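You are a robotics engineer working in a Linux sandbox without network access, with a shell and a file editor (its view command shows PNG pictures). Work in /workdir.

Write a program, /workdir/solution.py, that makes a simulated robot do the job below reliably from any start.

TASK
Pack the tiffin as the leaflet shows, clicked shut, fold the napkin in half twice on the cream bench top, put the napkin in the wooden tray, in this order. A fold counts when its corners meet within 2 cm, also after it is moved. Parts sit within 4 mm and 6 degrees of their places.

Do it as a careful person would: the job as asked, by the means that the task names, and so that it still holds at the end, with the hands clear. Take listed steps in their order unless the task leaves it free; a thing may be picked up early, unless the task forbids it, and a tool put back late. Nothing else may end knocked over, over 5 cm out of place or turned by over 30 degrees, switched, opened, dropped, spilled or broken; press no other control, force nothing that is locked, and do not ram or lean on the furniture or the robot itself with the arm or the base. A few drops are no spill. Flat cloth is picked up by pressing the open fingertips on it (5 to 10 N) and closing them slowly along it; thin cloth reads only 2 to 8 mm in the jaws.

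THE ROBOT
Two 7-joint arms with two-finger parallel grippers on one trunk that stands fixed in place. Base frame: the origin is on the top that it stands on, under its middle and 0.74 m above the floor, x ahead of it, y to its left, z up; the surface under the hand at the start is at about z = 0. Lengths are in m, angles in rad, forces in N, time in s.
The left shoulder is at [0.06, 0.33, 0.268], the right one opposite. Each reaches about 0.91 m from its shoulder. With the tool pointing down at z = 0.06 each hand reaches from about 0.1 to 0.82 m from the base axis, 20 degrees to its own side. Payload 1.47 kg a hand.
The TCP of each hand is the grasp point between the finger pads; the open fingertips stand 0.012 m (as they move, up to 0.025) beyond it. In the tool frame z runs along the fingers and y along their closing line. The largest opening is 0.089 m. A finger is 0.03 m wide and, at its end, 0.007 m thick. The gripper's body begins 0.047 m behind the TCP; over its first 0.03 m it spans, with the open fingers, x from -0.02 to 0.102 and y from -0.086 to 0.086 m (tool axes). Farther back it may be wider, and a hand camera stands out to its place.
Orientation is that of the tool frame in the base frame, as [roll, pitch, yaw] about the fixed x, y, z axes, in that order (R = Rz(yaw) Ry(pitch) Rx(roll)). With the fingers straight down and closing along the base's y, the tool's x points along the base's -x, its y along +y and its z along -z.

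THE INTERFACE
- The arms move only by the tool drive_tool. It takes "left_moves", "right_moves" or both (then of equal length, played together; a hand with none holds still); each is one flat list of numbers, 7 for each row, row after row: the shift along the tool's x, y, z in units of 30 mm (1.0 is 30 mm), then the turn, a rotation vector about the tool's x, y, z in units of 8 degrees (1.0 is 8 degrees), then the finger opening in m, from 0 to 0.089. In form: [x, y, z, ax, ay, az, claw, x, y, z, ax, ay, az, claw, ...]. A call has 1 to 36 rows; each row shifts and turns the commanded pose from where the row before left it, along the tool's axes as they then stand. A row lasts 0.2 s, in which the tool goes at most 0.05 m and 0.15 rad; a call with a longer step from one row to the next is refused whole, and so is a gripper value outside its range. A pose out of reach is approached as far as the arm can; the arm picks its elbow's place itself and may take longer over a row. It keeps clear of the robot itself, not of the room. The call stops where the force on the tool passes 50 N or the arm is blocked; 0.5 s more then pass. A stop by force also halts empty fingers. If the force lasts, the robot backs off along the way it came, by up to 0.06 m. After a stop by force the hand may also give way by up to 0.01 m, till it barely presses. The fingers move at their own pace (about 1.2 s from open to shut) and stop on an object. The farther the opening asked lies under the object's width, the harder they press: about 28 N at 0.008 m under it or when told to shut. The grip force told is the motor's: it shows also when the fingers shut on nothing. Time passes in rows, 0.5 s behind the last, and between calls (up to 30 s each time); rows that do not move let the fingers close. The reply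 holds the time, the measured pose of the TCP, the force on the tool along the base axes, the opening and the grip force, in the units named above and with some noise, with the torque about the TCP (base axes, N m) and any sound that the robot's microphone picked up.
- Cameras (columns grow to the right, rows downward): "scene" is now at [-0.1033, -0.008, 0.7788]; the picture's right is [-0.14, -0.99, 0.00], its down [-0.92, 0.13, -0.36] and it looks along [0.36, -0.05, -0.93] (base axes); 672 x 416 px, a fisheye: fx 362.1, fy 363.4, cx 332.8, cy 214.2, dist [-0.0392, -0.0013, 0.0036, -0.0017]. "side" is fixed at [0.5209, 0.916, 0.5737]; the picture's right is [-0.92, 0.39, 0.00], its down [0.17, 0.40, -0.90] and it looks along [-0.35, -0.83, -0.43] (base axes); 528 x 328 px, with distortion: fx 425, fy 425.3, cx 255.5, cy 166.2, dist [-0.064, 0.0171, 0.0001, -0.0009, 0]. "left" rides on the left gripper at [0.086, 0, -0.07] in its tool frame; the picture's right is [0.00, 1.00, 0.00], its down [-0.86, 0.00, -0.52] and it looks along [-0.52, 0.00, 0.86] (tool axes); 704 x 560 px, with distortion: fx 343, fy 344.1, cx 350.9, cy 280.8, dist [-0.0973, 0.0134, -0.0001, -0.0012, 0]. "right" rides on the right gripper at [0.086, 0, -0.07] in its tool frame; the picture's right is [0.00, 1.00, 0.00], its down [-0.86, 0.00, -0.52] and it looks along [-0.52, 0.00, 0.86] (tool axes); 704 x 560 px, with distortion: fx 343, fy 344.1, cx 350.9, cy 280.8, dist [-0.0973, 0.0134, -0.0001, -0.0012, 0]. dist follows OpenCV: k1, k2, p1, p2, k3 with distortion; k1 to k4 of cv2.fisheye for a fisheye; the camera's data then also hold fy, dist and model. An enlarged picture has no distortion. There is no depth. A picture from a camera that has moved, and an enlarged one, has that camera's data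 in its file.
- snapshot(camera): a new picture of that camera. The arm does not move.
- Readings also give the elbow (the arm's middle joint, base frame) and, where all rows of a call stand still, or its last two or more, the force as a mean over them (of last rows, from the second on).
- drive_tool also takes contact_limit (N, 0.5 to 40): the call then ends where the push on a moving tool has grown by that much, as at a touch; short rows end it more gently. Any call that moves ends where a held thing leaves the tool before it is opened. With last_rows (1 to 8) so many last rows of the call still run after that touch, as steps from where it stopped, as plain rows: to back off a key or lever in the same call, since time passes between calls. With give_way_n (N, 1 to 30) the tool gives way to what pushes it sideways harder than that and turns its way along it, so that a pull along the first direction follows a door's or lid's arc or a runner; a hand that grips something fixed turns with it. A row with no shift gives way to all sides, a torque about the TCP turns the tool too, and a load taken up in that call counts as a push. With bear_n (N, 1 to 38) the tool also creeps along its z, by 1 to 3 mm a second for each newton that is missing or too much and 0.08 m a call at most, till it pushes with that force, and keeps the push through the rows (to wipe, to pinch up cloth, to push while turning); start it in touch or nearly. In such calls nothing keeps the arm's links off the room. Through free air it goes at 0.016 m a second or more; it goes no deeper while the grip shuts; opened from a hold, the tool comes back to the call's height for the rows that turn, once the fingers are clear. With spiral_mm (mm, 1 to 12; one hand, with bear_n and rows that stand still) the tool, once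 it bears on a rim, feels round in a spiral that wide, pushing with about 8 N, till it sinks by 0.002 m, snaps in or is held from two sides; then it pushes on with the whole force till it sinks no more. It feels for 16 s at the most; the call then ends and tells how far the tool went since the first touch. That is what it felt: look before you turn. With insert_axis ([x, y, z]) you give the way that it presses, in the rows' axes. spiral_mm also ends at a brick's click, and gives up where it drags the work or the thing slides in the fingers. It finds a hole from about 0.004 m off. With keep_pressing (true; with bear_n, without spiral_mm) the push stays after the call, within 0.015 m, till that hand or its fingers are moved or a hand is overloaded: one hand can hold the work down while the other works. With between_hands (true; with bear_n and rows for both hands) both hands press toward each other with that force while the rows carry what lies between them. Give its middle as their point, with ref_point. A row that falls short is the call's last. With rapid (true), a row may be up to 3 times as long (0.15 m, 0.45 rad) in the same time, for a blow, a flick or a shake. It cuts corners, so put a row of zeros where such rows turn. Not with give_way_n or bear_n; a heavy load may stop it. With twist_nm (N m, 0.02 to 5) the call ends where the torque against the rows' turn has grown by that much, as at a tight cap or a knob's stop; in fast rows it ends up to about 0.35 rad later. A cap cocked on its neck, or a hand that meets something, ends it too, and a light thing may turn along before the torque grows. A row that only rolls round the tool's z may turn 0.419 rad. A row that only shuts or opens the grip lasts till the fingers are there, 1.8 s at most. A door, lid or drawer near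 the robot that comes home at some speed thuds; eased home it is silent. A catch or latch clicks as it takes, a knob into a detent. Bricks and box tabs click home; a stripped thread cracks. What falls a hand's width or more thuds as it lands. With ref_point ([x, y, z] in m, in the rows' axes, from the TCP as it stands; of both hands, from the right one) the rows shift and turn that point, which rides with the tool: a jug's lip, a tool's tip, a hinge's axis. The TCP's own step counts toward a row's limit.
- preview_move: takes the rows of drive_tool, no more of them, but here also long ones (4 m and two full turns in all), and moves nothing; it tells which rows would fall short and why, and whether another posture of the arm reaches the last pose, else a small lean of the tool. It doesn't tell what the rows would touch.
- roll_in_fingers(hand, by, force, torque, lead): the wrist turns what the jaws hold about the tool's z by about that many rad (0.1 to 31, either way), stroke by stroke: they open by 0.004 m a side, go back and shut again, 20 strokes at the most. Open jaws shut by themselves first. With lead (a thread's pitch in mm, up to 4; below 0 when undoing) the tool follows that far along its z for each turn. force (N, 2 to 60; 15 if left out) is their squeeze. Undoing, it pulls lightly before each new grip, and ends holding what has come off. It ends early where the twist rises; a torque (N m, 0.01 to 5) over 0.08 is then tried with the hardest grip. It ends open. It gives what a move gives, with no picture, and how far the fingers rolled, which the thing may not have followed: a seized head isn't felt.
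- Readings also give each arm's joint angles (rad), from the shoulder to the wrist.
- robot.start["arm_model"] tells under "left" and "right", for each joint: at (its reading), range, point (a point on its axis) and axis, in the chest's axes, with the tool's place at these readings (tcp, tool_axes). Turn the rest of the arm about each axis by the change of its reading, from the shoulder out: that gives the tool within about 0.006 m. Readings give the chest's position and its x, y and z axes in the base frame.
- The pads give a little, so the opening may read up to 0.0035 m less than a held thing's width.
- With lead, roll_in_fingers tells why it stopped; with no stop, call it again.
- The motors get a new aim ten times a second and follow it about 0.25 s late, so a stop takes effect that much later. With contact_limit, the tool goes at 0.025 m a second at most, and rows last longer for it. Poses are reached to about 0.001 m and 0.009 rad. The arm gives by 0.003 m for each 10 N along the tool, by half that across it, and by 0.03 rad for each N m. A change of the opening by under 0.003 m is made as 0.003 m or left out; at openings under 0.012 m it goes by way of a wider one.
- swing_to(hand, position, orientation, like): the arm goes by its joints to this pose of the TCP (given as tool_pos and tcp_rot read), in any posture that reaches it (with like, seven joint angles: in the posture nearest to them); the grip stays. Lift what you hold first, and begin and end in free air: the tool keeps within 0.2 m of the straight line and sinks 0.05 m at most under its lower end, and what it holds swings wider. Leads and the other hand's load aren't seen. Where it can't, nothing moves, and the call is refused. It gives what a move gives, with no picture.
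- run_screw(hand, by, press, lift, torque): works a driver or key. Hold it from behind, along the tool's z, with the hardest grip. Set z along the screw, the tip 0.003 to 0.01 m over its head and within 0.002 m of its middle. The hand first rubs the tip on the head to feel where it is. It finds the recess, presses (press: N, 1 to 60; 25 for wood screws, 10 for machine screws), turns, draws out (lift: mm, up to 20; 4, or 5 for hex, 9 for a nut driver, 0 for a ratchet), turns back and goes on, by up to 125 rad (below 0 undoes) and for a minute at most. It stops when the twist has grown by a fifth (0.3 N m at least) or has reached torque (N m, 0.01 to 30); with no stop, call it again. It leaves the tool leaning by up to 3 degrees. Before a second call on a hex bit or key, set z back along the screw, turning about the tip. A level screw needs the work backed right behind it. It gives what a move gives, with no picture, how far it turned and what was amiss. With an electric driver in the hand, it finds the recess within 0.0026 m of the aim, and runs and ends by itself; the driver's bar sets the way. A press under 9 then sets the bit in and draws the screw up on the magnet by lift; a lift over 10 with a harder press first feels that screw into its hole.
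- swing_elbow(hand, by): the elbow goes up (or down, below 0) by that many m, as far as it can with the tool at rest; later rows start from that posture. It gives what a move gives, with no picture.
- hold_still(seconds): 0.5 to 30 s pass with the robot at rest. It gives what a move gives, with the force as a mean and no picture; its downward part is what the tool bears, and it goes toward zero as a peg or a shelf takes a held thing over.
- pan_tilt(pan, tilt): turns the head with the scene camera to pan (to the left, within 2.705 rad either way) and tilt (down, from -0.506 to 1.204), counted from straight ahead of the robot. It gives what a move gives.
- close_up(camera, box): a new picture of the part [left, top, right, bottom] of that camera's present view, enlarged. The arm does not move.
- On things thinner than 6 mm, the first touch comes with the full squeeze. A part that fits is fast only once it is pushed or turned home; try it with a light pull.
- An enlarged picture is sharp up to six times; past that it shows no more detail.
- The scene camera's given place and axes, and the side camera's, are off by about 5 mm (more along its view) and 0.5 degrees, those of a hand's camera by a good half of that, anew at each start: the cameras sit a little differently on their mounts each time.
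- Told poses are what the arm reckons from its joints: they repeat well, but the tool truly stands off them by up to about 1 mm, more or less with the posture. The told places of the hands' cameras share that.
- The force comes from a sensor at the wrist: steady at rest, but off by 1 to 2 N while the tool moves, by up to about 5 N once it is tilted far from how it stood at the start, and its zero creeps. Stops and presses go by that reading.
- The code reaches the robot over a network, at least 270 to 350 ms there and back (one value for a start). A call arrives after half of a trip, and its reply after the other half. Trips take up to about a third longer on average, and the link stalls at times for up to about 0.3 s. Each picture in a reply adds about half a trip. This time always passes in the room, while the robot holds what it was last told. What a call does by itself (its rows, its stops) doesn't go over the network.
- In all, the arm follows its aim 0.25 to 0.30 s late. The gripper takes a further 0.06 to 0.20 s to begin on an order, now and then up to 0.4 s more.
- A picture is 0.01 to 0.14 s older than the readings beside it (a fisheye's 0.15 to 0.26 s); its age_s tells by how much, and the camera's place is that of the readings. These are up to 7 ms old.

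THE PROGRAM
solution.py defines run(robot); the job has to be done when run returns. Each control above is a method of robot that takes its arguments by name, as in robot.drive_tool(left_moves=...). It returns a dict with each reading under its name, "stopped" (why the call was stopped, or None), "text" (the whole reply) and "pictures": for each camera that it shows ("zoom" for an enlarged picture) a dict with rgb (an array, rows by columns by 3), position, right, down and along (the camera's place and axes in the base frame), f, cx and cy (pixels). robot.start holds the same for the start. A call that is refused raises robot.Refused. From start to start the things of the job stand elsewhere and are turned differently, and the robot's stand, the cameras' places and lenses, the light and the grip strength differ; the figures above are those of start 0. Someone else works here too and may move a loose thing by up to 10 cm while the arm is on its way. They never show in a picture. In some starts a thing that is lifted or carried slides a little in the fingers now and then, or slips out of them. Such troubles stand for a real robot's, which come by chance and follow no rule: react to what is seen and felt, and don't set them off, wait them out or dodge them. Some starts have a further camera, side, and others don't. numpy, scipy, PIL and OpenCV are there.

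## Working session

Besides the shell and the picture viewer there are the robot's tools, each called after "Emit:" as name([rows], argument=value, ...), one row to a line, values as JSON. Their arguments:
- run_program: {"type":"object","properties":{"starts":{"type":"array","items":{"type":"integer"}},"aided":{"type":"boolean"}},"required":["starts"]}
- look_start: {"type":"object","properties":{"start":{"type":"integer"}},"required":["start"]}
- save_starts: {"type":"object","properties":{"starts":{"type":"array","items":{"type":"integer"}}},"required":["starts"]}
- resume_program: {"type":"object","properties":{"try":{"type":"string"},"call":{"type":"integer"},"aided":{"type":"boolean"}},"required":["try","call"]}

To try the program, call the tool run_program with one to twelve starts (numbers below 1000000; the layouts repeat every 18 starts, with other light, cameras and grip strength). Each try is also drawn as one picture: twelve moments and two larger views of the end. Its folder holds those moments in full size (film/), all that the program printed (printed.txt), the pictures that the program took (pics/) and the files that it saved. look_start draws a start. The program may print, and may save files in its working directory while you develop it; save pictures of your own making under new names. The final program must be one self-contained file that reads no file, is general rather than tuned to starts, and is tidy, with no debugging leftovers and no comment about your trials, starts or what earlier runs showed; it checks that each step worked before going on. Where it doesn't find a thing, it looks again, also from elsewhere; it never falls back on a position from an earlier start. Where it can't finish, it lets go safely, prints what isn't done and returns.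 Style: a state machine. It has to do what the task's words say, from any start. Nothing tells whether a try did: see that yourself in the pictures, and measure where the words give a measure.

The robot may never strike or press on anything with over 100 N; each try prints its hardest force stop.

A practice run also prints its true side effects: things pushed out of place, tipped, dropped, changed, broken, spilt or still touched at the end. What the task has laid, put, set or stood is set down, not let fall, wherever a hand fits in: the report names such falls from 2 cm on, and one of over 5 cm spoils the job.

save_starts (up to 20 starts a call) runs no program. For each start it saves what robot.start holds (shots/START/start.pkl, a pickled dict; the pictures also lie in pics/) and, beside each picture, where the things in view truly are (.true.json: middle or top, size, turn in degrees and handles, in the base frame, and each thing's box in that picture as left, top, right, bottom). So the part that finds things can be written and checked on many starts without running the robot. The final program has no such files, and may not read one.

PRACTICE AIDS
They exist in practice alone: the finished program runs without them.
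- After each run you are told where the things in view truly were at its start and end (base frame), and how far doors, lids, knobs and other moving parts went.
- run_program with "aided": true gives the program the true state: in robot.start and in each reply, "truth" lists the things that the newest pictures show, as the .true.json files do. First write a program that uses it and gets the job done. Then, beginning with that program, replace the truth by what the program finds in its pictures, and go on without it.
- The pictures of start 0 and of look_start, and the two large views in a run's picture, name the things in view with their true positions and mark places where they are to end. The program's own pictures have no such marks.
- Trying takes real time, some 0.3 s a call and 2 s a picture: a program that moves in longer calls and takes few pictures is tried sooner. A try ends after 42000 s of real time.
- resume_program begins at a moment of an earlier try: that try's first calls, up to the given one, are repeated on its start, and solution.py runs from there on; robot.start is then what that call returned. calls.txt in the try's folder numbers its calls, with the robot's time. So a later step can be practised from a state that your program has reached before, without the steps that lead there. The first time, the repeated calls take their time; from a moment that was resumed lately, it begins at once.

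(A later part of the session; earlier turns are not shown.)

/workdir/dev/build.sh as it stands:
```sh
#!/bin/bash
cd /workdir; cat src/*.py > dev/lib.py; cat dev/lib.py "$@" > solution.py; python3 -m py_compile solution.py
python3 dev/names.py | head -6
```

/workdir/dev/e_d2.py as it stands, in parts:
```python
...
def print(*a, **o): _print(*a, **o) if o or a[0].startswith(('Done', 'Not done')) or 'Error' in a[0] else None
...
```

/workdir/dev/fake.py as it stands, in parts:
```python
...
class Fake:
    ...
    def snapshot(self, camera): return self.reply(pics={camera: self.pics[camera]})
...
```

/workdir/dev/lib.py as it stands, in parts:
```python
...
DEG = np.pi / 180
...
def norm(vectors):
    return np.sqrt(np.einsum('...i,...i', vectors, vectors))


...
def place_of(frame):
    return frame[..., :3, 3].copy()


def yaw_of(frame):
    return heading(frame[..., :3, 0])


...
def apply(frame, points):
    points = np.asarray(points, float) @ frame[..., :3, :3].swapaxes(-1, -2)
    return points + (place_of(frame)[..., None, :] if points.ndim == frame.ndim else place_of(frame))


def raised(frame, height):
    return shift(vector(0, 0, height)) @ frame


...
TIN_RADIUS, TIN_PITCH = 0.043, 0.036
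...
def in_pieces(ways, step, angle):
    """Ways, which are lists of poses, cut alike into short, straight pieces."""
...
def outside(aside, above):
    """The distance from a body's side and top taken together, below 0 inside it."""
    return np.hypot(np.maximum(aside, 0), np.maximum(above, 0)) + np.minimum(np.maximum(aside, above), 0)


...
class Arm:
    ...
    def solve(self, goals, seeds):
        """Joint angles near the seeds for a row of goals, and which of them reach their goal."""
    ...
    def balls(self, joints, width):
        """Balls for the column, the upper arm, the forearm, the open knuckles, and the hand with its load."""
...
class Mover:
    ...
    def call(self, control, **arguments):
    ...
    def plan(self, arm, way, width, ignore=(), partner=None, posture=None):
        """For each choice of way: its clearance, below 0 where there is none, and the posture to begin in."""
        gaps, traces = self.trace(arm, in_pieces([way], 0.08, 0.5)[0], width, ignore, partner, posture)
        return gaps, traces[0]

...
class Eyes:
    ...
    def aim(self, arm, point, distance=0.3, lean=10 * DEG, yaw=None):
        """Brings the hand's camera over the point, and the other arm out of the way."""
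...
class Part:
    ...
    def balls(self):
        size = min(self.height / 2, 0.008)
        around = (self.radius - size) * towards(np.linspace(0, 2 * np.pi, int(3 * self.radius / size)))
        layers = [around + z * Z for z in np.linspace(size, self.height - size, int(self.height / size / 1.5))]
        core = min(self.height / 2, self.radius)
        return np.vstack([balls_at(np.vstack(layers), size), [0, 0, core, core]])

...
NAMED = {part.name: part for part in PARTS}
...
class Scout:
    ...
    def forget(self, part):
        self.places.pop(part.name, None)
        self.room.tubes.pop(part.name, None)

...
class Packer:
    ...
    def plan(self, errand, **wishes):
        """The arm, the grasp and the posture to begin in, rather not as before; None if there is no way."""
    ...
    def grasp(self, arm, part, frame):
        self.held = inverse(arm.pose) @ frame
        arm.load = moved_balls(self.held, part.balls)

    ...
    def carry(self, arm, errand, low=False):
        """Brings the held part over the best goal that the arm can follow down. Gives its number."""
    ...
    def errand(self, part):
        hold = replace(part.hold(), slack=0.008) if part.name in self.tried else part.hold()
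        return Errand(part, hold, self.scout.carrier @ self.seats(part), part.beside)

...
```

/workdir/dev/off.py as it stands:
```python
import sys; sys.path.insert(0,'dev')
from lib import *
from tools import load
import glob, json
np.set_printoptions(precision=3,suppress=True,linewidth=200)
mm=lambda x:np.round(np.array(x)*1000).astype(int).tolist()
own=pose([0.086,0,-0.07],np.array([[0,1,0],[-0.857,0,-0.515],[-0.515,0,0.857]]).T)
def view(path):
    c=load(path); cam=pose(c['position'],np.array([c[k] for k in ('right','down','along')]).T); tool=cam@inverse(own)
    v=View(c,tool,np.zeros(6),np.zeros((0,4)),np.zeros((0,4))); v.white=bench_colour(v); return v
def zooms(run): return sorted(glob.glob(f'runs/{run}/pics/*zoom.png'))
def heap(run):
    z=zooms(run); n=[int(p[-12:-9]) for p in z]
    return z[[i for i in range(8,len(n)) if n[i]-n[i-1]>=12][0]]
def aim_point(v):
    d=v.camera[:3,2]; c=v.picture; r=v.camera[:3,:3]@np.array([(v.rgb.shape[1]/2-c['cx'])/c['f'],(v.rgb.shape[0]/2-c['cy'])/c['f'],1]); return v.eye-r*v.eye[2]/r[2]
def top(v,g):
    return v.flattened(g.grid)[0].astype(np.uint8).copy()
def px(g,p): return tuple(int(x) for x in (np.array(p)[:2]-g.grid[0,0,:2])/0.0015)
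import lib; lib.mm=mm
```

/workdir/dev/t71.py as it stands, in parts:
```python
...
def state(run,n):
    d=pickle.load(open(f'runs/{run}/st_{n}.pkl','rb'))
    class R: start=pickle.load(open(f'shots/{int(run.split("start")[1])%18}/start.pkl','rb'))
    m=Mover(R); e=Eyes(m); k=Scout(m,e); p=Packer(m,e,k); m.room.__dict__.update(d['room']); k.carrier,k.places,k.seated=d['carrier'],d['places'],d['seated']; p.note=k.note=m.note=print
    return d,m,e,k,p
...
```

```bash
cd /workdir; cat src/40_find.py; cat dev/e_d.py dev/e_d2.py dev/sb.sh dev/lg.sh dev/pics.py dev/job.sh
```

```text
# ---------------------------------------------------------- finding things

BENCH = vector(0.02, -0.75), vector(0.7, 0.75)
ROUND = np.arange(-180, 180, 15) * DEG


def best_fit(views, guesses, reach, merit=lambda sighting: 0.0, step=0.0012, keep=4):
    """Slides each guess to where it fits, refines the likeliest, and gives the best with its merit."""
    merits = np.array([guess.scan(views, reach, step) + merit(guess) for guess in guesses])
    likely = [guesses[i] for i in np.argsort(-merits)[:keep]]
    for guess in likely:
        fit(views, [guess], 2.5 * step)
    return max(((guess, guess.score(views) + merit(guess)) for guess in likely), key=lambda found: found[1],
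               default=(None, 0.0))


def colour_map(view, name, low, high, height, pitch):
    """A grid, and on it 1 where the picture has this colour, 0 where not and 0.4 where it shows nothing."""
    grid = level_grid(low, high, height, pitch)
    image, seen = view.flattened(grid)
    return np.where(seen, has_colour(image, view.white, name), 0.4), grid


def colour_share(views, frame, patches):
    """The share of a thing's patches, given in its own frame for each eye, that shows the right colour."""
    shares = []
    for view in views:
        for points, colour in patches(apply(inverse(frame), view.eye)):
            points = apply(frame, points)
            hits = has_colour(view.colours(points), view.white, colour)[view.sees(points)]
            shares += [min(1.0, 1.4 * hits.mean())] if len(hits) else []
    return np.mean(shares or 0.0)


def distinct(points):
    return [point for i, point in enumerate(points) if all(norm(point - other) > 0.008 for other in points[:i])]


def find_slab(views, shape, colour, half, height):
    """The board or the tray: a rectangle of one colour."""
    def pattern(x, y):
        beyond = np.maximum(abs(x) - half[0], abs(y) - half[1])
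        return np.where(beyond < 0, 1.0, -1.0) * (abs(beyond) < 0.03)

    face = [(level_grid(-np.array(half), half, height, 0.01).reshape(-1, 3), colour)]
    guesses = [Sighting(shape, raised(frame, -height)) for view in views
               for _, frame in find_pattern(*colour_map(view, colour, *BENCH, height, 0.005), pattern, 0.26,
                                            np.arange(-90, 90, 4) * DEG)]
    return best_fit(views, guesses, 0.012, lambda guess: colour_share(views, guess.pose, lambda eye: face) - 1, 0.003)


def find_leaflet(views):
    guesses = []
    for view, yaw in product(views, np.arange(-24, 25, 4) * DEG):
        guesses.append(Sighting(leaflet_shape, upright((0.5, 0), yaw)))
        shifts = level_grid((-0.14, -0.4), (0.14, 0.4), 0, 0.006).reshape(-1, 3)
        guesses[-1].pose = shift(shifts[guesses[-1].scores([view], shifts, 0.003).argmax()]) @ guesses[-1].pose
    return best_fit(views, guesses, 0.009, step=0.003)


def find_carrier(views, room, shape, stack, low, high):
    rings = (stack, [TIN_RADIUS]) if stack else (0.006, [0.058, 0.045, 0.0405])
    middles = distinct([middle for view in views for middle in find_circles(view, low, high, *rings, 25)
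                        if room.free_top(middle, ['carrier', 'board'][:1 + bool(stack)]) > 0.02])
    guesses = [Sighting(shape, upright(room.on_ground(middle), yaw), STANDING)
               for middle, yaw in product(middles[:12], np.arange(0, 360, 10) * DEG)]
    likely = sorted(guesses, key=lambda guess: -guess.scan(views, 0.006, 0.002))[:8]
    mouth = [(SLOT + vector(0, np.linspace(-0.004, 0.004, 5), SLOT_TOP), 'black')]
    return best_fit(views, [turned for guess in likely for turned in guess.fan(4)], 0.004,
                    lambda guess: 0.1 * colour_share(views, guess.pose, lambda eye: mouth), keep=6)


def find_lumps(views, part, low, high, count):
    """Likely middles of a roundish thing of the part's size and colours, at any height."""
    pitch, scores = part.radius / 14, []
    low, high = low - 1.3 * part.radius, high + 1.3 * part.radius
    grids = np.array([level_grid(low, high, height, pitch) for height in np.arange(0.01, 0.15, 0.013)])
    for grid, view in product(grids, views):
        image = view.colours(grid)
        share = np.max([has_colour(image, view.white, colour) for colour in (part.wall, part.top)], axis=0)
        scores.append(roundness(view, grid, part.radius * np.array([0.8, 0.95, 1.1])) * cv2.blur(1.0 * share, (15, 15)))
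    scores = np.reshape(scores, (len(grids), len(views), *grids.shape[1:3])).sum(1)
    return [grids[scores.argmax(0)[peak]][peak] for peak in peaks(scores.max(0), count, 8)]


def find_tumbled(views, part, room, low, high, count):
    """A part that may lie anyhow, though not sunk into the ground or into other things."""
    def merit(guess):
        centres, radii = apply(guess.pose, part.balls[:, :3]), part.balls[:, 3]
        overlap = (room.gaps(centres) < radii - 0.002).mean() + 30 * max((radii - centres[:, 2]).max() - 0.013, 0)
        return 0.5 * (colour_share(views, guess.pose, part.patches) - 1) - overlap

    step, guesses = max(part.radius / 9, 0.002), []
    shifts = step * vector(*choices(range(-3, 4), range(-3, 4), range(-6, 7, 3)))
    for middle in find_lumps(views, part, low, high, count):
        frames = shift(middle) @ part.attitudes @ shift(-part.middle)
        scores = np.array([Sighting(part.shape, frame).scores(views, shifts, step / 2) for frame in frames])
        some = [Sighting(part.shape, frame, TUMBLED) for frame in shift(shifts[scores.argmax(1)]) @ frames]
        guesses += [some[i] for i in np.argsort(-scores.max(1) - [merit(guess) for guess in some])[:6]]
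    return best_fit(views, guesses, 0.004, merit, 0.002, keep=8)

# drop injection: DROPS = how often each part is let go in mid carry
TRUE = {'cover': 'steel cover', 'handle': 'carrying handle', 'spoon': 'tiffin spoon', 'carrier': 'tiffin carrier'}
DROPS = dict.fromkeys(NAMED, 2) | {'spoon': 1, 'handle': 1, 'carrier': 0}
STATS = True
_hook = hook
def hook(job, robot):
    s = _hook(job, robot); m, p, k = job.mover, job.packer, job.scout
    dice = np.random.default_rng(START); left = dict(DROPS) if not callable(DROPS) else DROPS(dice); carry, rows = p.carry, m.rows
    def dropping(arm, errand, low=False):
        name = errand.part.name
        if not left.get(name): return carry(arm, errand, low)
        def cut(some, **o):
            m.rows = rows; way = some[arm]; n = int(dice.integers(0, max(1, min(len(way) - 1, 13)))); left[name] -= 1
            z = (way[n][0] @ p.held)[2, 3]
            with suppress(Setback): rows({arm: way[:n] + [(g, min(max(arm.width + 0.004, 0.012), OPEN)) for g, _ in way[n:n + 3]]})
            m.call('hold_still', seconds=1); job.eyes.look(arm.name); t = s.t[TRUE.get(name, name)]
            job.note('DROP', name, f'row {n}/{len(way)} from', mm(z), 'to', mm(t['centre']), 'foot', mm(t['foot_top_z'][0]), 'tilt', t['tilt'], 'hand', mm(place_of(arm.pose)))
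            raise Slipped('it slipped out of the fingers')
        m.rows = cut
        try: return carry(arm, errand, low)
        finally: m.rows = rows
    p.carry = dropping
    if STATS:
        pack = p.pack
        def packing(part, failures):
            t = s.t.get(TRUE.get(part.name, part.name))
            if part.base and part.base not in k.seated and not left[part.name] or failures > 4 or part.nests and not left[part.name] and any(q.name not in k.seated for q in PARTS[:min(PARTS.index(part), 3)]):
                return job.note('SKIP', part.name)
            if failures and part.name not in k.places and part.name in p.tried and part.name not in p.clicked:
                try: k.search([part], np.array(t['centre']) * [1, 1, 0]) if part is not SPOON and (t['tilt'] < 50 or part is HANDLE) else k.search([], np.array(t['centre']) * [1, 1, 0])
                except Setback: pass
                t = s.t[TRUE.get(part.name, part.name)]
                if part.name not in k.places:
                    m.room.tubes[part.name] = [tube((*t['centre'][:2], t['foot_top_z'][1]), getattr(part, 'radius', 0.05))]
                    return job.note('LOST', part.name, mm(t['centre']), t['tilt'], t['yaw'], 'call', s.n)
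            return pack(part, failures)
        p.pack = packing
        job.first_fold = None
    return s

# a few injected drops in each start, no napkin
STATS = False
def DROPS(dice): return {'spoon': 1, 'carrier': 1} | dict.fromkeys([PARTS[i].name for i in (dice.integers(3), 3 + dice.integers(2), 5 + dice.integers(2), 7 + dice.integers(2))], 1)
_hook2, _print = hook, print
def print(*a, **o): _print(*a, **o) if o or a[0].startswith(('Done', 'Not done')) or 'Error' in a[0] else None
def hook(job, robot):
    s = _hook2(job, robot); job.first_fold = None
    return s
#!/bin/bash
# sb.sh RUN : drops and setbacks in short
for d in /workdir/runs/$1_*; do echo "${d##*start}: $(grep -E 'DROP|SETBACK|STOPPED' $d/log.txt | sed -E 's/ row .* to (\[[^]]*\]) foot -?[0-9]+ tilt ([0-9]+).*/ \1 t\2/; s/SETBACK (pack )?//; s/the hands find no way to/noway/; s/ is no longer where it was/ moved/; s/ does not sit in its place/ unseated/; s/ is not to be seen/ unseen/; s/the fingers met something on the way to/met/; s/the //g; s/, /,/g; s/STOPPED.*left tool.*/SLIP/; s/^[0-9]+ //' | grep -v 'it slipped' | cut -c1-110 | uniq -c | sed -E 's/^ *1 //; s/^ *([0-9]+) /\1x /' | tr '\n' '|')"; done
#!/bin/bash
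# lg.sh RUN 'from regex' N [exclude regex]
echo -n "$1: "; sed -En "/$2/,\$p" /workdir/runs/$1/log.txt | grep -vE "STATE|carry|push|${4:-zzz}" | cut -d' ' -f2- | sed 's/, /,/g; s/SETBACK [a-z_]* \(the \)\?/!/; s/  */ /g; s/\[ /[/g' | cut -c1-${W:-80} | head -$3 | tr '\n' '|'; echo
# pics.py RUN 'regex' offset count [size] : pictures taken from the log line on (offset in pictures)
import sys,re,glob,cv2,numpy as np
def listing(run):
    calls=[l.split() for l in open(f'runs/{run}/calls.txt')]
    return list(zip([float(c[1]) for c in calls if c[-1] in ('snapshot','close_up')][::-1],[p for p in sorted(glob.glob(f'runs/{run}/pics/*.png'),key=lambda p:int(p.split('/')[-1].split('_')[0])) if '/000_' not in p][::-1]))[::-1]
def after(run,rx,off,n,which=0):
    t=[float(l.split()[0]) for l in open(f'runs/{run}/log.txt') if re.search(rx,l) and l[0].isdigit()][which]; L=listing(run)
    i=next((i for i,(q,_) in enumerate(L) if q>t+0.6),len(L)); return [p for _,p in L[i+off:i+off+n]]
def show(paths,cols,size=250,out='v/a.png'):
    ims=[cv2.resize(cv2.imread(p) if isinstance(p,str) else p,(size,size),interpolation=cv2.INTER_AREA) for p in paths]; ims+=[ims[0]*0]*(-len(ims)%cols)
    cv2.imwrite(out,np.vstack([np.hstack(ims[i:i+cols]) for i in range(0,len(ims),cols)]))
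if __name__=='__main__':
    a=sys.argv[3:]; show(sum((after(a[i],a[i+1],int(a[i+2]),int(a[i+3])) for i in range(0,len(a),4)),[]),int(sys.argv[1]),int(sys.argv[2]))
#!/bin/bash
# job.sh ['START: (run, call[, pkl, state])', ...] [extra devfile]
cd /workdir; echo "RESUME = {$1}" > /tmp/e_job.py
dev/build.sh dev/x_common.py dev/x_job.py $2 /tmp/e_job.py; python3 -c "import solution"
```

```bash
cd /workdir; W=110 dev/lg.sh 135_start165 'DROP pickle' 32; echo; W=110 dev/lg.sh 135_start169 'PACKED cover' 40; echo; W=100 dev/lg.sh 135_start171 'DROP handle' 24; ls runs/135_start165/film | head -20
```

```text
135_start165: DROP pickle lid row 2/24 from 28 to [260,436,16] foot 9 tilt 0 hand [273,421,66]|!it slipped out of the fingers|find pickle lid [0,0,0] 0.93 6|find pickle lid [0,0,-1] 0.92 3|plan left 135 [-0.3 -0.6 0.1 2.9 -0.1 0.9 2.2]|confirm pickle lid [0,0,-1] (0.89,1.0)|confirm pickle lid [0,0,-1] (0.91,1.0)|grip 0.041 [0.3 -0.3 0.5] [-0.2 0. 0.5]|skim 18 [0] [0.1] 6 [0,0,0,0,0,0,0,0,1,1,2,3,4,7,13,14,15,15,15,15,16]|check ([0,-1],-0.2) 0.49|held [-0.6 -0.3 -0. ] [-0.1 -0.1 0. ] 0.9|held [0.3 -0.4 0.5] [-0.4 -0.2 0. ] 0.9|confirm pickle pot None (0.19,0.0) None|hover [-0.1 -0.3 15.3]|touch [-0.5 0.3 -4. ] [0.3 0.4 0.2] heard: snap|top [-0.3 0.4 -4. ]|check ([0,-1],-0.0) 0.62|seat pickle lid None (0.28,1.0) None true [-1,1,-27] 3|!pickle lid does not sit in its place|carrier 0.35|carrier 0.44|check ([79,-84],-94.7) 0.42|seat pickle lid None (0.18,0.0) None true [-1,1,-27] 3|find pickle lid [0,-1,0] 0.86 3|find pickle lid [0,-1,-1] 0.81 3|plan left 11 [-0.5 0.2 0.6 2. 0.1 1.5 0.3]|confirm pickle lid [0,-1,0] (0.47,0.85)|confirm pickle lid None (0.62,0.0)|!pickle lid is no longer where it was|carrier 0.46|carrier 0.41|check ([20,-2],-15.3) 0.41|

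135_start169: PACKED cover|plan left 118 [-2.4 -0.6 0.6 2.9 0.6 1.2 -0.2]|confirm handle [2,1,-1] (0.93,1.0)|confirm handle [1,1,0] (0.85,1.0)|grip 0.012 [-0.1 -0.2 0.3] [0.6 0.4 0.6]|skim 28 [-40] [0.55] 8 [0,0,0,1,1,1,3,0,0,0,0,0,0,0,0,0,0,0,0,0,0,0,1,1,1,1]|DROP handle row 9/36 from 38 to [157,451,10] foot -7 tilt 108 hand [221,498,70]|!it slipped out of the fingers|refit board [0,1,0] 0.88|find handle [2,0,-2] (0.76,1.0)|plan left 79 [-1.9 -0.7 0.5 2.9 0.6 1.2 -0.5]|confirm handle [3,-1,-1] (0.77,1.0)|confirm handle [2,-2,0] (0.86,1.0)|grip 0.012 [-0.5 0.4 -0.1] [0.5 0.1 0.4]|skim 28 [-40] [0.55] 8 [1,4,3,0,0,0,0,0,0,0,0,0,0,0,0,0,0,0,1,1,1,1]|held [-0.4 -0.9 1.4] [0.1 0.6 1. ] 0.42|down [1,0,2]|refit board [0,-1,0] 0.9|find handle [-4,-1,-1] (0.78,1.0)|plan left 30 [-0.9 0.1 0.6 2.3 -0. 0.9 0.2]|confirm handle [-4,-2,0] (0.83,1.0)|confirm handle [-4,-2,0] (0.82,1.0)|grip 0.0796 [0.2 0.6 0.9] [-1.6 1.8 4.8]|held [-1.9 0. -1. ] [0.1 0.8 0.2] 0.8|down [0,0,0]|refit board [0,0,0] 0.9|find handle [0,0,-4] (0.78,1.0)|plan left 60 [-0.4 -0. 0. 2.4 0. 0.7 0.6]|confirm handle [0,0,-4] (0.88,1.0)|confirm handle [0,0,-5] (0.9,1.0)|grip 0.0097 [-0. 0.5 1.6] [0.8 1.1 3. ]|skim 21 [-40] [0.55] 9 [0,0,0,0,0,0,0,0,0,0,2,3,4,4,5,6,10,12,13,13,13,13,14,15,16,16]|check ([1,-1],0.2) 0.55|held [-0.3 0.1 -0.9] [-0. -2. 0.] 0.82|hover [0.2 -0.2 14.7]|touch [0.4 -0.4 7.4] [-0.1 0.1 0.7] heard: snap|borne {} [-0.1 -0.4 2.7] [0.3 0.4 0.3] heard: snap|borne {'spiral_mm': 3} [2. -3.6 -0.8] [-3.5 4.2 6.3] heard: snap|check ([1,0],0.9) 0.53|seat handle [-3,0,-3] (0.9,1.0) ([-2,0,0],0) true [0,1,22] 0|

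135_start171: DROP handle row 3/32 from 78 to [110,489,7] foot -5 tilt 99 hand [177,513,90]|!it slipped out of the fingers|refit board [0,0,0] 0.89|find handle [5,-3,0] (0.69,0.97)|plan left -125 [-1.7 -0.8 0.5 3. 0.6 1. 2.4]|confirm handle [3,-3,1] (0.53,0.77)|confirm handle [3,-4,2] (0.5,0.97)|grip 0.0119 [-0.3 -0.5 0.6] [0.2 -0.1 1.4]|419 drive_tool stopped in row 2 (left hand): the held thing left the tool; the commanded pose is now|!it slipped out of the fingers|refit board [0,0,0] 0.89|find handle [4,-3,0] (0.73,0.96)|plan left -128 [-1.6 -0.4 -0.1 2.8 -2.7 -0.6 -1.1]|confirm handle [2,-4,1] (0.48,0.97)|confirm handle [2,-4,2] (0.5,0.97)|met [0,1,-10] [-0.1 -0.1 1.4] [-49,22,6]|!fingers met something on the way to the handle|plan left -128 [-1.5 -0.4 -0.1 2.8 -2.8 -0.6 -1. ]|confirm handle [2,-5,2] (0.54,0.97)|confirm handle [2,-5,2] (0.46,0.85)|met [0,0,-10] [-0.1 0.1 1. ] [-49,22,6]|!fingers met something on the way to the handle|plan left -130 [-1.5 -0.4 -0.1 2.8 -2.8 -0.6 -1. ]|confirm handle [3,-5,4] (0.5,0.85)|
00_0s.png
01_49s.png
02_92s.png
03_138s.png
04_212s.png
05_307s.png
06_379s.png
07_527s.png
08_729s.png
09_914s.png
10_1079s.png
11_1211s.png
```

```bash
cd /workdir; python3 dev/pics.py 5 230 135_start165 'DROP pickle' -1 10; grep -nE 'PACKED|DROP' runs/135_start165/log.txt | cut -c1-90 | tr '\n' '|'; W=120 dev/lg.sh 135_start165 'PACKED pickle pot' 16; sed -n '520,527p' runs/135_start169/calls.txt | cut -c1-150; grep -E 'STOPPED' runs/135_start169/log.txt | cut -c1-200
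```

```text
40:199 PACKED yellow tin|48:220 DROP green tin row 8/23 from 28 to [436, 318, 25] foot -1 tilt 8 hand [399, 274, 10|65:313 PACKED green tin|79:361 PACKED red tin|87:388 DROP salt pot row 10/28 from 18 to [297, 485, 27] foot 9 tilt 0 hand [297, 450, 84]|104:486 PACKED salt pot|120:539 PACKED pickle pot|145:632 PACKED salt lid|153:658 DROP pickle lid row 2/24 from 28 to [260, 436, 16] foot 9 tilt 0 hand [273, 421, 6|135_start165: PACKED pickle pot|plan left 150 [-0.7 -0.8 0.6 2.9 0.3 1. 2.2]|confirm salt lid [0,0,-1] (0.87,1.0)|confirm salt lid [0,0,-1] (0.89,1.0)|grip 0.0414 [0.4 -0.2 0.9] [-0.3 0.6 0.2]|skim 18 [0] [0.3] 8 [3,4,4,4,4,4,4,4,5,8,8,8,8,7,9,14,16,16]|check ([2,0],-0.4) 0.61|held [-0.8 0.5 -0.3] [0.2 0.2 0. ] 0.92|held [-0.3 -1.1 0.7] [-0.4 0.4 0. ] 0.89|confirm salt pot [0,-1,0] (0.62,0.5) [1.6 -0.4 -27. ]|touch [0.5 -0.2 16.8] [-0.1 0.2 0. ] |borne {} [0.6 -0.4 12. ] [-1.5 1.3 4.3] |borne {'spiral_mm': 3} [0. -3.7 7.4] [-6.1 4. 8.7] |borne {'spiral_mm': 6} [-0.8 0.3 2.1] [-0.3 1.3 5.8] |top [-0.5 -1.1 0.1]|check ([0,-1],-0.3) 0.45|
520 1109.0 s close_up
521 1110.4 s drive_tool
522 1113.5 s drive_tool
523 1115.3 s drive_tool
524 1116.6 s drive_tool
525 1119.1 s drive_tool
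526 1120.9 s hold_still
527 1121.3 s snapshot
STOPPED 525 drive_tool stopped in row 8 (left hand): the force on the tool passed its limit at 50 N (the readings are from after the stop); the [([402, 297, 206], [-1.0, -4.0, 3.0]), ([420, -335, 560]
STOPPED 640 drive_tool stopped in row 11 (right hand): the held thing left the tool; the commanded pose is now the measured one [([300, 128, 238], [0.0, 1.0, 1.0]), ([345, 68, 240], [-0.0, 0.0, -0.0])
```

View /workdir/v/a.png

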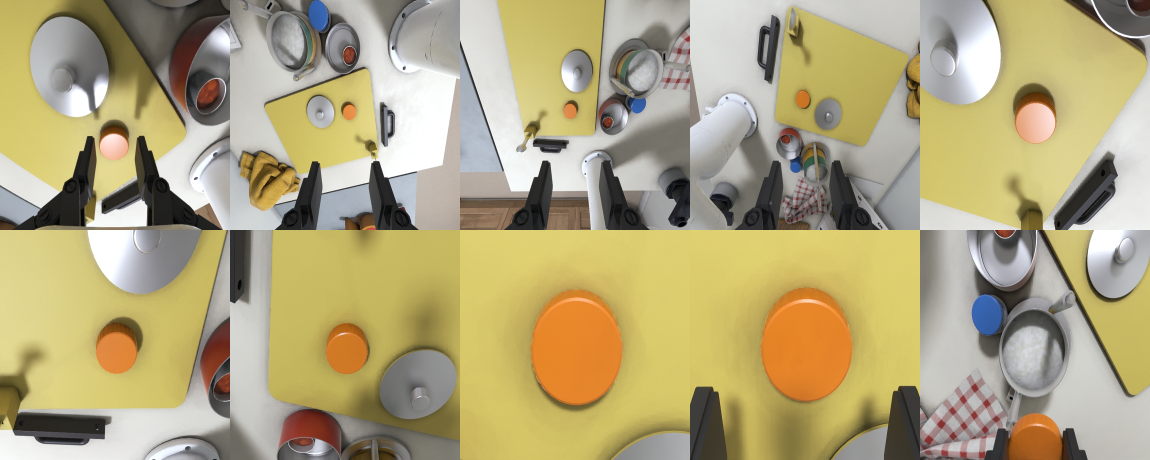

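```bash
cd /workdir; python3 dev/pics.py 6 190 135_start165 'PACKED pickle pot' -2 12; W=130 dev/lg.sh 135_start165 'PACKED salt lid' 8; sed -n '128,152p' runs/135_start165/log.txt | cut -c1-90 | tr '\n' '|'; awk '$2>585 && $2<660' runs/135_start165/calls.txt | awk '{printf "%s:%s ", $2, $4}'
```

```text
135_start165: PACKED salt lid|plan left -45 [-1. -0.8 0.6 3. 0.5 1. -1.7]|confirm pickle lid [0,0,-1] (0.98,0.2)|confirm pickle lid [0,0,-1] (0.98,0.0)|grip 0.041 [0.1 -0.3 0.6] [0. -0.1 0.5]|skim 18 [0] [0.3] 3 [0,0,1,1,2,4,5,6,6,6,6,6,6,11,15,15,15,15,15,15,16,16]|DROP pickle lid row 2/24 from 28 to [260,436,16] foot 9 tilt 0 hand [273,421,66]|!it slipped out of the fingers|
563 check ([2, 0], -0.4) 0.61|563 held [-0.8  0.5 -0.3] [0.2 0.2 0. ] 0.92|568 held [-0.3 -1.1  0.7] [-0.4  0.4  0. ] 0.89|568 confirm salt pot [0, -1, 0] (0.62, 0.5) [  1.6  -0.4 -27. ]|572 touch [ 0.5 -0.2 16.8] [-0.1  0.2  0. ] |574 borne {} [ 0.6 -0.4 12. ] [-1.5  1.3  4.3] |591 borne {'spiral_mm': 3} [ 0.  -3.7  7.4] [-6.1  4.   8.7] |608 borne {'spiral_mm': 6} [-0.8  0.3  2.1] [-0.3  1.3  5.8] |620 top [-0.5 -1.1  0.1]|621 push 6 [-1.1 -0.5  3.9] [-0.2  0.2 -0.3] |622 push 13 [-1.1 -0.3  8.4] [-0.5  0.3 -0.7] |624 push 20 [-2.6  0.8 15.7] [-0.9 -0.7 -2.1] |625 push 27 [-4.2  1.5 22.1] [-0.6 -0.4 -2.6] |626 push 33 [-5.1  1.2 29.2] [-0.6 -0.1 -3. ] |628 push 38 [-4.9  1.9 34.5] [-0.7 -0.5 -3.1] heard: snap|632 check ([0, -1], -0.3) 0.45|632 seat salt lid [-1, 0, 1] (0.73, 1.0) ([-1, 2, 0], 0) true [1, 2, 6] 0|632 PACKED salt lid|632 STATE pack call 277|632 plan left -45 [-1.  -0.8  0.6  3.   0.5  1.  -1.7]|644 confirm pickle lid [0, 0, -1] (0.98, 0.2)|646 confirm pickle lid [0, 0, -1] (0.98, 0.0)|653 grip 0.041 [ 0.1 -0.3  0.6] [ 0.  -0.1  0.5]|654 carry True 5|654 skim 18 [0] [0.3] 3 [0,0,1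,1,2,4,5,6,6,6,6,6,6,11,15,15,15,15,15,15,16,16]|590.8:drive_tool 607.9:drive_tool 609.9:drive_tool 611.7:drive_tool 613.4:drive_tool 614.8:drive_tool 616.3:drive_tool 617.8:drive_tool 619.9:drive_tool 621.2:drive_tool 622.5:drive_tool 623.8:drive_tool 625.1:drive_tool 626.4:drive_tool 627.7:drive_tool 629.4:drive_tool 630.7:drive_tool 632.2:drive_tool 632.6:close_up 633.3:close_up 640.1:swing_to 641.6:drive_tool 643.7:drive_tool 644.1:close_up 645.8:drive_tool 646.1:close_up 647.5:drive_tool 650.4:drive_tool 652.9:drive_tool 654.2:drive_tool 656.4:drive_tool 658.2:hold_still 658.6:snapshot 
```

View /workdir/v/a.png

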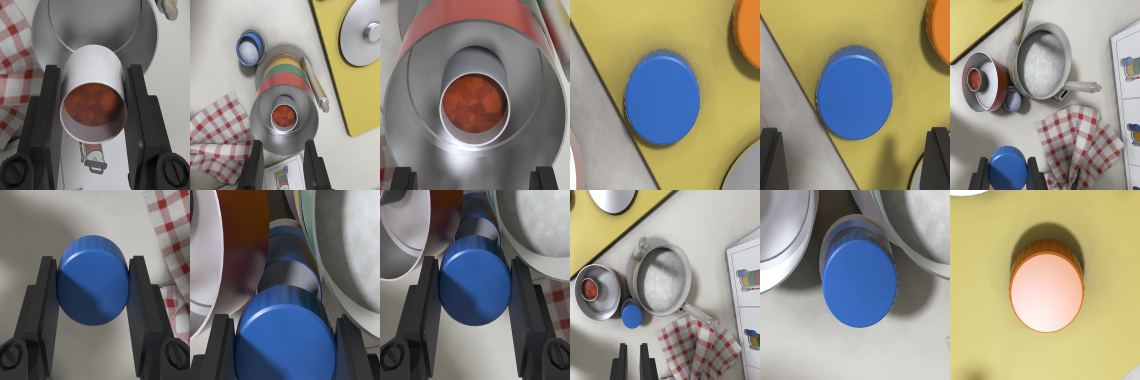

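```bash
cd /workdir; ls runs/135_start165 | grep -v pkl | tr '\n' ' '; sed -n '119,128p' runs/135_start165/log.txt | cut -c1-120; awk '$2>538 && $2<566' runs/135_start165/calls.txt | awk '{printf "%s/%s:%s ", $1, $2, $4}'; cat dev/x_job.py; cat dev/t71.py
```

```text
calls.txt film film.png log.txt pics printed.txt solution.py 539 seat pickle pot [0, -1, -1] (0.91, 1.0) ([-1, 1, 0], 1) true [1, 0, 13] 0
539 PACKED pickle pot
539 STATE pack call 238
539 plan left 150 [-0.7 -0.8  0.6  2.9  0.3  1.   2.2]
546 confirm salt lid [0, 0, -1] (0.87, 1.0)
548 confirm salt lid [0, 0, -1] (0.89, 1.0)
555 grip 0.0414 [ 0.4 -0.2  0.9] [-0.3  0.6  0.2]
556 carry True 4
556 skim 18 [0] [0.3] 8 [3,4,4,4,4,4,4,4,5,8,8,8,8,7,9,14,16,16]
563 check ([2, 0], -0.4) 0.61
236/538.7:drive_tool 237/539.0:close_up 238/539.8:close_up 239/543.7:swing_to 240/546.0:drive_tool 241/546.3:close_up 242/547.9:drive_tool 243/548.2:close_up 244/549.6:drive_tool 245/552.7:drive_tool 246/554.6:drive_tool 247/555.9:drive_tool 248/561.7:drive_tool 249/563.0:drive_tool 250/563.4:close_up 251/564.1:close_up 252/565.9:drive_tool 
import pickle, traceback
def hook(job, robot):
    m, e, k, p, f = job.mover, job.eyes, job.scout, job.packer, job.folder
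    s = Spy(m, robot); log = open('log.txt', 'a')
    def true_carrier():
        t = s.t['tiffin carrier']; return upright([*t['centre'][:2], t['foot_top_z'][0]], t['yaw'] * DEG) @ shift([-0.011, 0.022, 0])
    def note(tag, *a):
        a = list(a)
        try:
            if tag in ('find', 'confirm', 'seat'):
                part, frame = a[:2]; t = s.t[{'cover': 'steel cover', 'handle': 'carrying handle', 'spoon': 'tiffin spoon', 'carrier': 'carrying handle'}.get(part.name, part.name)]
                if frame is not None:
                    own = {'handle': 0.0185 * Z, 'carrier': 0.0185 * Z, 'spoon': (0.005, 0, 0.053)}.get(part.name) if part.name in ('handle', 'spoon', 'carrier') else part.height / 2 * Z
                    frame = mm(apply(frame, own) - t['centre'])
                a[:2] = part.name, frame
                if tag == 'seat': a += ['true', mm(apply(inverse(true_carrier()), t['centre']) - part.seat), t['tilt']]
            if tag == 'check': d = inverse(true_carrier()) @ a[0]; a[0] = (mm(place_of(d)[:2]), round(float(yaw_of(d) / DEG), 1))
            if tag in ('strip', 'quarter'):
                c = apply(inverse(f.hem if tag == 'strip' else f.quarter), np.array(s.t['napkin']['own_corners']))
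                a += ['true', str(mm(c)).replace(' ', ''), *([mm(spread(c))] if tag == 'quarter' else [])]
        except KeyError: a = [x.name if hasattr(x, 'name') else mm(place_of(x)) if getattr(x, 'shape', 0) == (4, 4) else x for x in a]
        if tag == 'STATE':
            a += ['call', BASE[0] + s.n]
            pickle.dump(dict(state=a[0], room=m.room.__dict__, mounts=e.mounts, whites=e.whites, carrier=k.carrier, places=k.places, seated=k.seated, tried=p.tried, clicked=p.clicked, vacated=p.vacated, origin=p.origin and (p.origin[0].name, p.origin[1]), waiting=[q.name for q in job.waiting], spreads=job.spreads, cloth=job.cloth, to_do=job.to_do, aims=[(q.aim, q.opening) for q in m.arms],
                             folder={n: ([(c.pose, c.hems, c.score) for c in v] if n == 'tops' and v else v) for n, v in f.__dict__.items() if n in ('middle', 'hem', 'tops', 'sense', 'quarter', 'splays')}), open(f'st_{BASE[0] + s.n}.pkl', 'wb'))
        print(f'{getattr(s, "time", 0):.0f}', tag, *a, file=log, flush=True)
    k.note = p.note = m.note = f.note = job.note = note
    return s
BASE = [0]
def revive(job, path):
    m, e, k, p, f = job.mover, job.eyes, job.scout, job.packer, job.folder
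    d = pickle.load(open(path, 'rb')); m.room.__dict__.update(d['room']); e.mounts, e.whites = d['mounts'], d['whites']; k.carrier, k.places, k.seated = d['carrier'], d['places'], d['seated']
    p.tried, p.clicked = d.get('tried', {}), d.get('clicked', set()); job.waiting = [NAMED[n] for n in d.get('waiting', [n.name for n in PARTS if n.name not in k.seated])]; job.spreads = d.get('spreads', 0); job.cloth = d.get('cloth')
    p.vacated = d.get('vacated'); p.origin = d.get('origin') and (NAMED.get(d['origin'][0], TIFFIN), d['origin'][1])
    job.to_do = d.get('to_do', job.to_do); f.__dict__.update(d.get('folder', {}))
    if f.tops: f.tops = [Corner(*c) for c in f.tops]
    for arm, (aim, opening) in zip(m.arms, d.get('aims', [])): arm.aim, arm.opening = aim, opening
    return d.get('state')
def mend_start(robot):
    st = dict(pickle.load(open(f'/workdir/shots/{START % 18}/start.pkl', 'rb'))); st.update({k: v for k, v in robot.start.items() if k not in ('pictures', 'truth')})
    st['truth'] = robot.start.get('truth', []); robot.start = st
RESUME = {}
def run(robot):
    try:
        if START in RESUME:
            assert robot.start['time_s'] > 1, 'resume driver on a fresh start'
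            r, call, *more = RESUME[START]; mend_start(robot); job = Job(robot); BASE[0] = call; hook(job, robot)
            state = revive(job, f'/workdir/runs/{r:03d}_start{START}/' + (more[0] if more else f'st_{call}.pkl')); job.eyes.look('left'); job.eyes.look('right')
            if job.cloth is None and job.waiting: job.cloth = KDTree(job.folder.inspect().cloth()[:, :2])
            job.run(getattr(job, more[1] if more[1:] else state))
        else: job = Job(robot); hook(job, robot); job.run(job.survey)
    except Exception: print(traceback.format_exc()[-700:])
import sys; sys.path.insert(0,'dev')
from off import *
import pickle
def state(run,n):
    d=pickle.load(open(f'runs/{run}/st_{n}.pkl','rb'))
    class R: start=pickle.load(open(f'shots/{int(run.split("start")[1])%18}/start.pkl','rb'))
    m=Mover(R); e=Eyes(m); k=Scout(m,e); p=Packer(m,e,k); m.room.__dict__.update(d['room']); k.carrier,k.places,k.seated=d['carrier'],d['places'],d['seated']; p.note=k.note=m.note=print
    return d,m,e,k,p
if __name__=='__main__':
  for run,n,pics in (('126_start58',12,('013','015')),('126_start67',38,('035','038'))):
    d,m,e,k,p=state(run,n)
    print(run,mm(place_of(k.carrier)),yaw_of(k.carrier)/DEG)
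    mid=place_of(k.carrier)
    for q,reach in zip(pics,(0.17,0.03)):
        v=view(f'runs/{run}/pics/{q}_zoom.png')
        low,high=mid-reach-0.07,mid+reach+0.07
        c=find_circles(v,low,high,0.006,[0.058,0.045,0.0405],25)
        print(q,[(mm(x[:2]),mm(m.room.free_top(x,['carrier']))) for x in c[:6]])
        s,me=find_carrier([v],m.room,k.outline,0,low,high); print(mm(place_of(s.pose)),yaw_of(s.pose)/DEG,me)
        gs=[Sighting(k.outline,upright(m.room.on_ground(c[0]),y),STANDING) for y in np.arange(0,360,5)*DEG]
        print(np.round([g.scan([v],0.006,0.002) for g in gs],2))
        mid=place_of(s.pose)
```

```bash
cd /workdir; awk '$1>1090 && $1<1125' runs/135_start169/log.txt | cut -c1-150; cat > dev/t94.py <<'E'
from t71 import *
d,m,e,k,p=state('135_start165',238)
part=NAMED['salt lid']; er=p.errand(part); arm,grasp,post=p.plan(er)
place=k.places[part.name]; arm.pose=arm.aim=raised(place@grasp,0.01); arm.joints=arm.solve(arm.aim[None],post[None])[0][0]; arm.width=0.0414
m.right.joints=m.resting[m.right]
p.grasp(arm,part,raised(place,0.01)); k.forget(part)
def go(arm,*ways,**o):
    fine=np.array(in_pieces([[arm.aim,*ways]],0.025,0.12)[0]); print(len(fine)); j=arm.joints
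    top=apply(k.carrier,0.117*Z)
    for f in fine:
        j=arm.solve(f[None],j[None])[0][0]
        out=[]
        for b in arm.balls(j,arm.width)[2:]:
            g=outside(norm((b[:,:3]-top)[:,:2])-TIN_RADIUS,b[:,2]-top[2])-b[:,3]; out.append((int(g.argmin()),mm(g.min())))
        print(mm(place_of(f)),round(yaw_of(f)/DEG),out)
m.go=go; print(mm(place_of(k.carrier)),yaw_of(k.carrier)/DEG,mm(place_of(place)))
p.carry(arm,er)
E
dev/job.sh; python3 dev/t94.py
```

```text
1091 push 20 [-5.8  3.6 15.3] [-1.3  0.9 -0.5] 
1092 push 27 [-7.9  5.4 21.6] [-1.2  0.7 -0.8] 
1094 push 33 [-9.9  5.2 26.2] [-1.8  1.3 -1.7] heard: snap
1102 check ([1, 0], 0.9) 0.53
1102 seat handle [-3, 0, -3] (0.9, 1.0) ([-2, 0, 0], 0) true [0, 1, 22] 0
1102 PACKED handle
1102 STATE park call 515
1102 site [421, 515, 7] -180
1102 plan left 4 [ 0.3 -0.4  0.   2.4  0.   1.2  0.4]
1107 confirm carrier [-1, 0, -4] (0.89, 1.0)
1109 confirm carrier [-4, 0, -5] (0.89, 1.0)
1115 grip 0.0097 [0.1 0.2 1.6] [0.5 1.7 2.8]
1117 carry True 56
1117 skim 162 [0] [0.55] 57 [0,0,0,0,0,0,0,0,0,0,0,0,0,0,0,0,0,0,0,0,0,0,0,0,0,1,1]
1121 DROP carrier row 6/27 from 162 to [390, 316, 86] foot 9 tilt 0 hand [401, 297, 206]
1121 SETBACK park it slipped out of the fingers
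[351, 263, 0] -73.15337668135852 [260, 378, 9]
carry True 4
skim 18 [0] [0.3] 8 [3,4,4,4,4,4,4,4,5,8,8,8,8,7,9,13,16,16]
23
[263, 376, 46] 150 [(3, 138), (0, 64), (35, 32)]
[263, 376, 63] 150 [(3, 153), (0, 64), (35, 41)]
[263, 376, 80] 150 [(3, 169), (0, 67), (35, 52)]
[264, 370, 85] 147 [(3, 174), (0, 70), (35, 52)]
[264, 365, 85] 143 [(3, 174), (0, 72), (35, 49)]
[264, 360, 85] 140 [(3, 174), (0, 74), (35, 46)]
[265, 354, 85] 137 [(3, 174), (0, 76), (35, 44)]
[265, 349, 85] 133 [(3, 175), (1, 76), (35, 43)]
[266, 344, 85] 130 [(3, 176), (1, 67), (35, 42)]
[266, 338, 80] 127 [(3, 172), (1, 57), (35, 37)]
[266, 333, 96] 124 [(3, 188), (1, 55), (10, 43)]
[267, 327, 111] 120 [(3, 202), (1, 57), (8, 38)]
[267, 322, 125] 117 [(3, 216), (1, 62), (3, 36)]
[268, 311, 125] 110 [(3, 218), (1, 54), (3, 26)]
[268, 300, 125] 103 [(3, 221), (1, 51), (3, 17)]
[269, 289, 125] 96 [(3, 223), (1, 51), (2, 11)]
[270, 278, 115] 89 [(3, 217), (1, 41), (8, 6)]
[270, 267, 137] 82 [(3, 239), (1, 63), (1, 9)]
[271, 262, 158] 79 [(3, 260), (1, 84), (0, 21)]
[271, 257, 180] 76 [(3, 280), (1, 106), (0, 41)]
[271, 251, 192] 72 [(3, 292), (1, 118), (42, 52)]
[272, 246, 205] 69 [(3, 305), (1, 131), (42, 64)]
[272, 235, 205] 62 [(4, 305), (1, 134), (42, 65)]
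```

```bash
cd /workdir; cat > dev/e_w.py <<'E'

_hook = hook
def hook(job, robot):
    s = _hook(job, robot); m = job.mover; call = m.call; n = [0]
    def watching(control, **a):
        r = call(control, **a)
        if control in ('drive_tool', 'swing_to'):
            t = {x['name']: x for x in robot.snapshot(camera='scene')['truth']}; n[0] += 1
            print(control, mm(place_of(m.left.pose)), mm(t['red tin']['centre']) if 'red tin' in t else None, m.heard)
            assert n[0] < 9
        return r
    m.call = watching
    return s
E
grep -n "class Spy" -A22 dev/x_common.py | cut -c1-200; dev/job.sh "165: (135, 238)" dev/e_w.py
```

```text
4:class Spy:
5-    def __init__(self, m, robot):
6-        self.t = {t['name']: t for t in robot.start.get('truth', [])}; self.m = m; call = m.call; self.n = 0
7-        def spy(control, **kw):
8-            try: r = call(control, **kw)
9-            except Setback as why: print('REFUSED', str(why)[:250], *([mm(kw['position']), np.round(kw['like'], 2), 'from', mm(place_of(m.arms[kw['hand'] == 'right'].pose)), np.round(m.arms[kw['hand
10-            self.n += 1
11-            if r.get('stopped') and 'spiral_mm' not in kw and ('contact_limit' not in kw or max(norm(a.force) for a in m.arms) > 15): print('STOPPED', self.n, control, r['stopped'][:120], [(mm(plac
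12-            for t in r.get('truth', []): self.t[t['name']] = t
13-            if 'time_s' in r: self.time = r['time_s']
14-            self.text = r['text']
15-            return r
16-        m.call = spy
17-    def corners(self, cam='scene'):
18-        self.m.call('snapshot', camera=cam); return np.array(self.t['napkin']['own_corners'])
19-def spread(c): return norm(c[:, None] - c).max()
20-def mm(x): return np.round(np.array(x) * 1000).astype(int).tolist()
21-START = int(os.getcwd().split('start')[-1]) if 'start' in os.getcwd() else 0
22-def room_from_truth(room, t, packed=True):
23-    k = t['tiffin carrier']; C = upright([*k['centre'][:2], 0], k['yaw']*DEG) @ shift([-0.011, 0.022, 0])
24-    f = lambda x, y: tuple(apply(C, [x, y, 0])[:2])
25-    T = lambda x, y, r, z: tube((*f(x, y), z), r)
26-    room.tubes['carrier'] = [T(0, 0, 0.058, 0.008), T(0, -0.0785, 0.023, 0.012), T(0.0744, 0, 0.013, 0.037), T(0.0507, 0, 0.007, 0.155), T(-0.0507, 0, 0.007, 0.155)]
```

Emit:
resume_program(try="135_start165", call=238, aided=true)

```text
start 165: the program ran to its end; ended at 565 s after 23 calls; force stops 0; side effects: none; picture: runs/136_start165/film.png
truly, at the start (base frame, m): tiffin carrier middle [0.334, 0.198, 0.077], turned -71.0 degrees; yellow tin middle [0.467, 0.535, 0.029], turned -90.0 degrees; green tin middle [0.467, 0.415, 0.029], turned -90.0 degrees; red tin middle [0.35, 0.535, 0.029], turned -90.0 degrees; pickle pot middle [0.26, 0.572, 0.022], turned -90.0 degrees; steel cover middle [0.35, 0.415, 0.022], turned -90.0 degrees; tiffin spoon middle [0.209, 0.57, 0.066], turned -90.0 degrees; salt pot middle [0.26, 0.508, 0.027], turned -90.0 degrees; pickle lid middle [0.26, 0.445, 0.016], turned 90.0 degrees; carrying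 handle middle [0.138, 0.514, 0.007], turned -94.0 degrees; salt lid middle [0.26, 0.377, 0.016], turned 90.0 degrees; napkin middle [0.355, 0.02, 0.015], its own corners [[0.338, -0.031, 0.001], [0.256, 0.022, 0.03], [0.313, 0.161, 0.019], [0.499, -0.002, 0.0]], 39% lying open; cream bench top top [0.332, 0.125, 0.0], turned 90.0 degrees; napkin tray top [0.329, -0.225, 0.005], turned -90.0 degrees; leaflet middle [0.591, 0.012, 0.133], turned -92.0 degrees; wooden tray middle [0.329, -0.225, 0.011], turned -90.0 degrees
truly, at the end (base frame, m): tiffin carrier middle [0.333, 0.232, 0.077], turned -80.0 degrees; yellow tin middle [0.355, 0.245, 0.025], turned -117.0 degrees; green tin middle [0.355, 0.245, 0.061], turned -120.0 degrees; red tin middle [0.287, 0.301, 0.023], turned -169.0 degrees; pickle pot middle [0.277, 0.315, 0.018], turned 124.0 degrees; steel cover middle [0.35, 0.415, 0.022], turned -90.0 degrees; tiffin spoon middle [0.209, 0.57, 0.066], turned -90.0 degrees; salt pot middle [0.276, 0.234, 0.022], turned -104.0 degrees; pickle lid middle [0.26, 0.446, 0.016], turned 90.0 degrees; carrying handle middle [0.138, 0.514, 0.007], turned -94.0 degrees; salt lid middle [0.262, 0.401, 0.016], turned 97.0 degrees; napkin middle [0.355, 0.021, 0.014], its own corners [[0.338, -0.031, 0.001], [0.256, 0.022, 0.03], [0.311, 0.164, 0.001], [0.499, -0.002, 0.0]], 40% lying open; cream bench top top [0.332, 0.125, 0.0], turned 90.0 degrees; napkin tray top [0.329, -0.225, 0.005], turned -90.0 degrees; yellow chopping board middle [0.352, 0.475, 0.023], turned -90.0 degrees; yellow t-shirt middle [0.63, 0.58, 0.032], its own corners (two of the hem, then the upper outer ends) [[0.551, 0.575, 0.001], [0.623, 0.583, 0.001], [0.679, 0.481, 0.001], [0.575, 0.656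, 0.001]], the middle of its top edge [0.714, 0.557, 0.005], 21% lying open
swing_to [275, 370, 118] [286, 320, 106] 
drive_tool [276, 370, 119] [288, 310, 108] 
drive_tool [270, 372, 84] [271, 324, 95] 
drive_tool [271, 372, 82] [272, 324, 96] 
drive_tool [275, 375, 92] [259, 329, 47] 
pack: the fingers met something on the way to the salt lid
drive_tool [275, 374, 92] [287, 301, 23] 
drive_tool [273, 372, 132] [287, 301, 23] 
drive_tool [272, 371, 142] [287, 301, 23] 
drive_tool [272, 371, 178] [287, 301, 23] 
^^^^^^^^^^^^^^^^^^^^^^^^^^^^^^^^^
  File "solution.py", line 872, in go
    return self.drive({arm: goals}, **options)
           ~~~~~~~~~~^^^^^^^^^^^^^^^^^^^^^^^^^
  File "solution.py", line 869, in drive
    return self.rows({arm: [(goal, arm.opening) for goal in way[1:]] for arm, way in zip(ways, fine)}, **options)
           ~~~~~~~~~^^^^^^^^^^^^^^^^^^^^^^^^^^^^^^^^^^^^^^^^^^^^^^^^^^^^^^^^^^^^^^^^^^^^^^^^^^^^^^^^^^^^^^^^^^^^^
  File "solution.py", line 845, in rows
    stopped = self.call('drive_tool', **part, **options)['stopped']
              ~~~~~~~~~^^^^^^^^^^^^^^^^^^^^^^^^^^^^^^^^^
  File "solution.py", line 3076, in watching
    assert n[0] < 9
           ^^^^^^^^
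AssertionError
```

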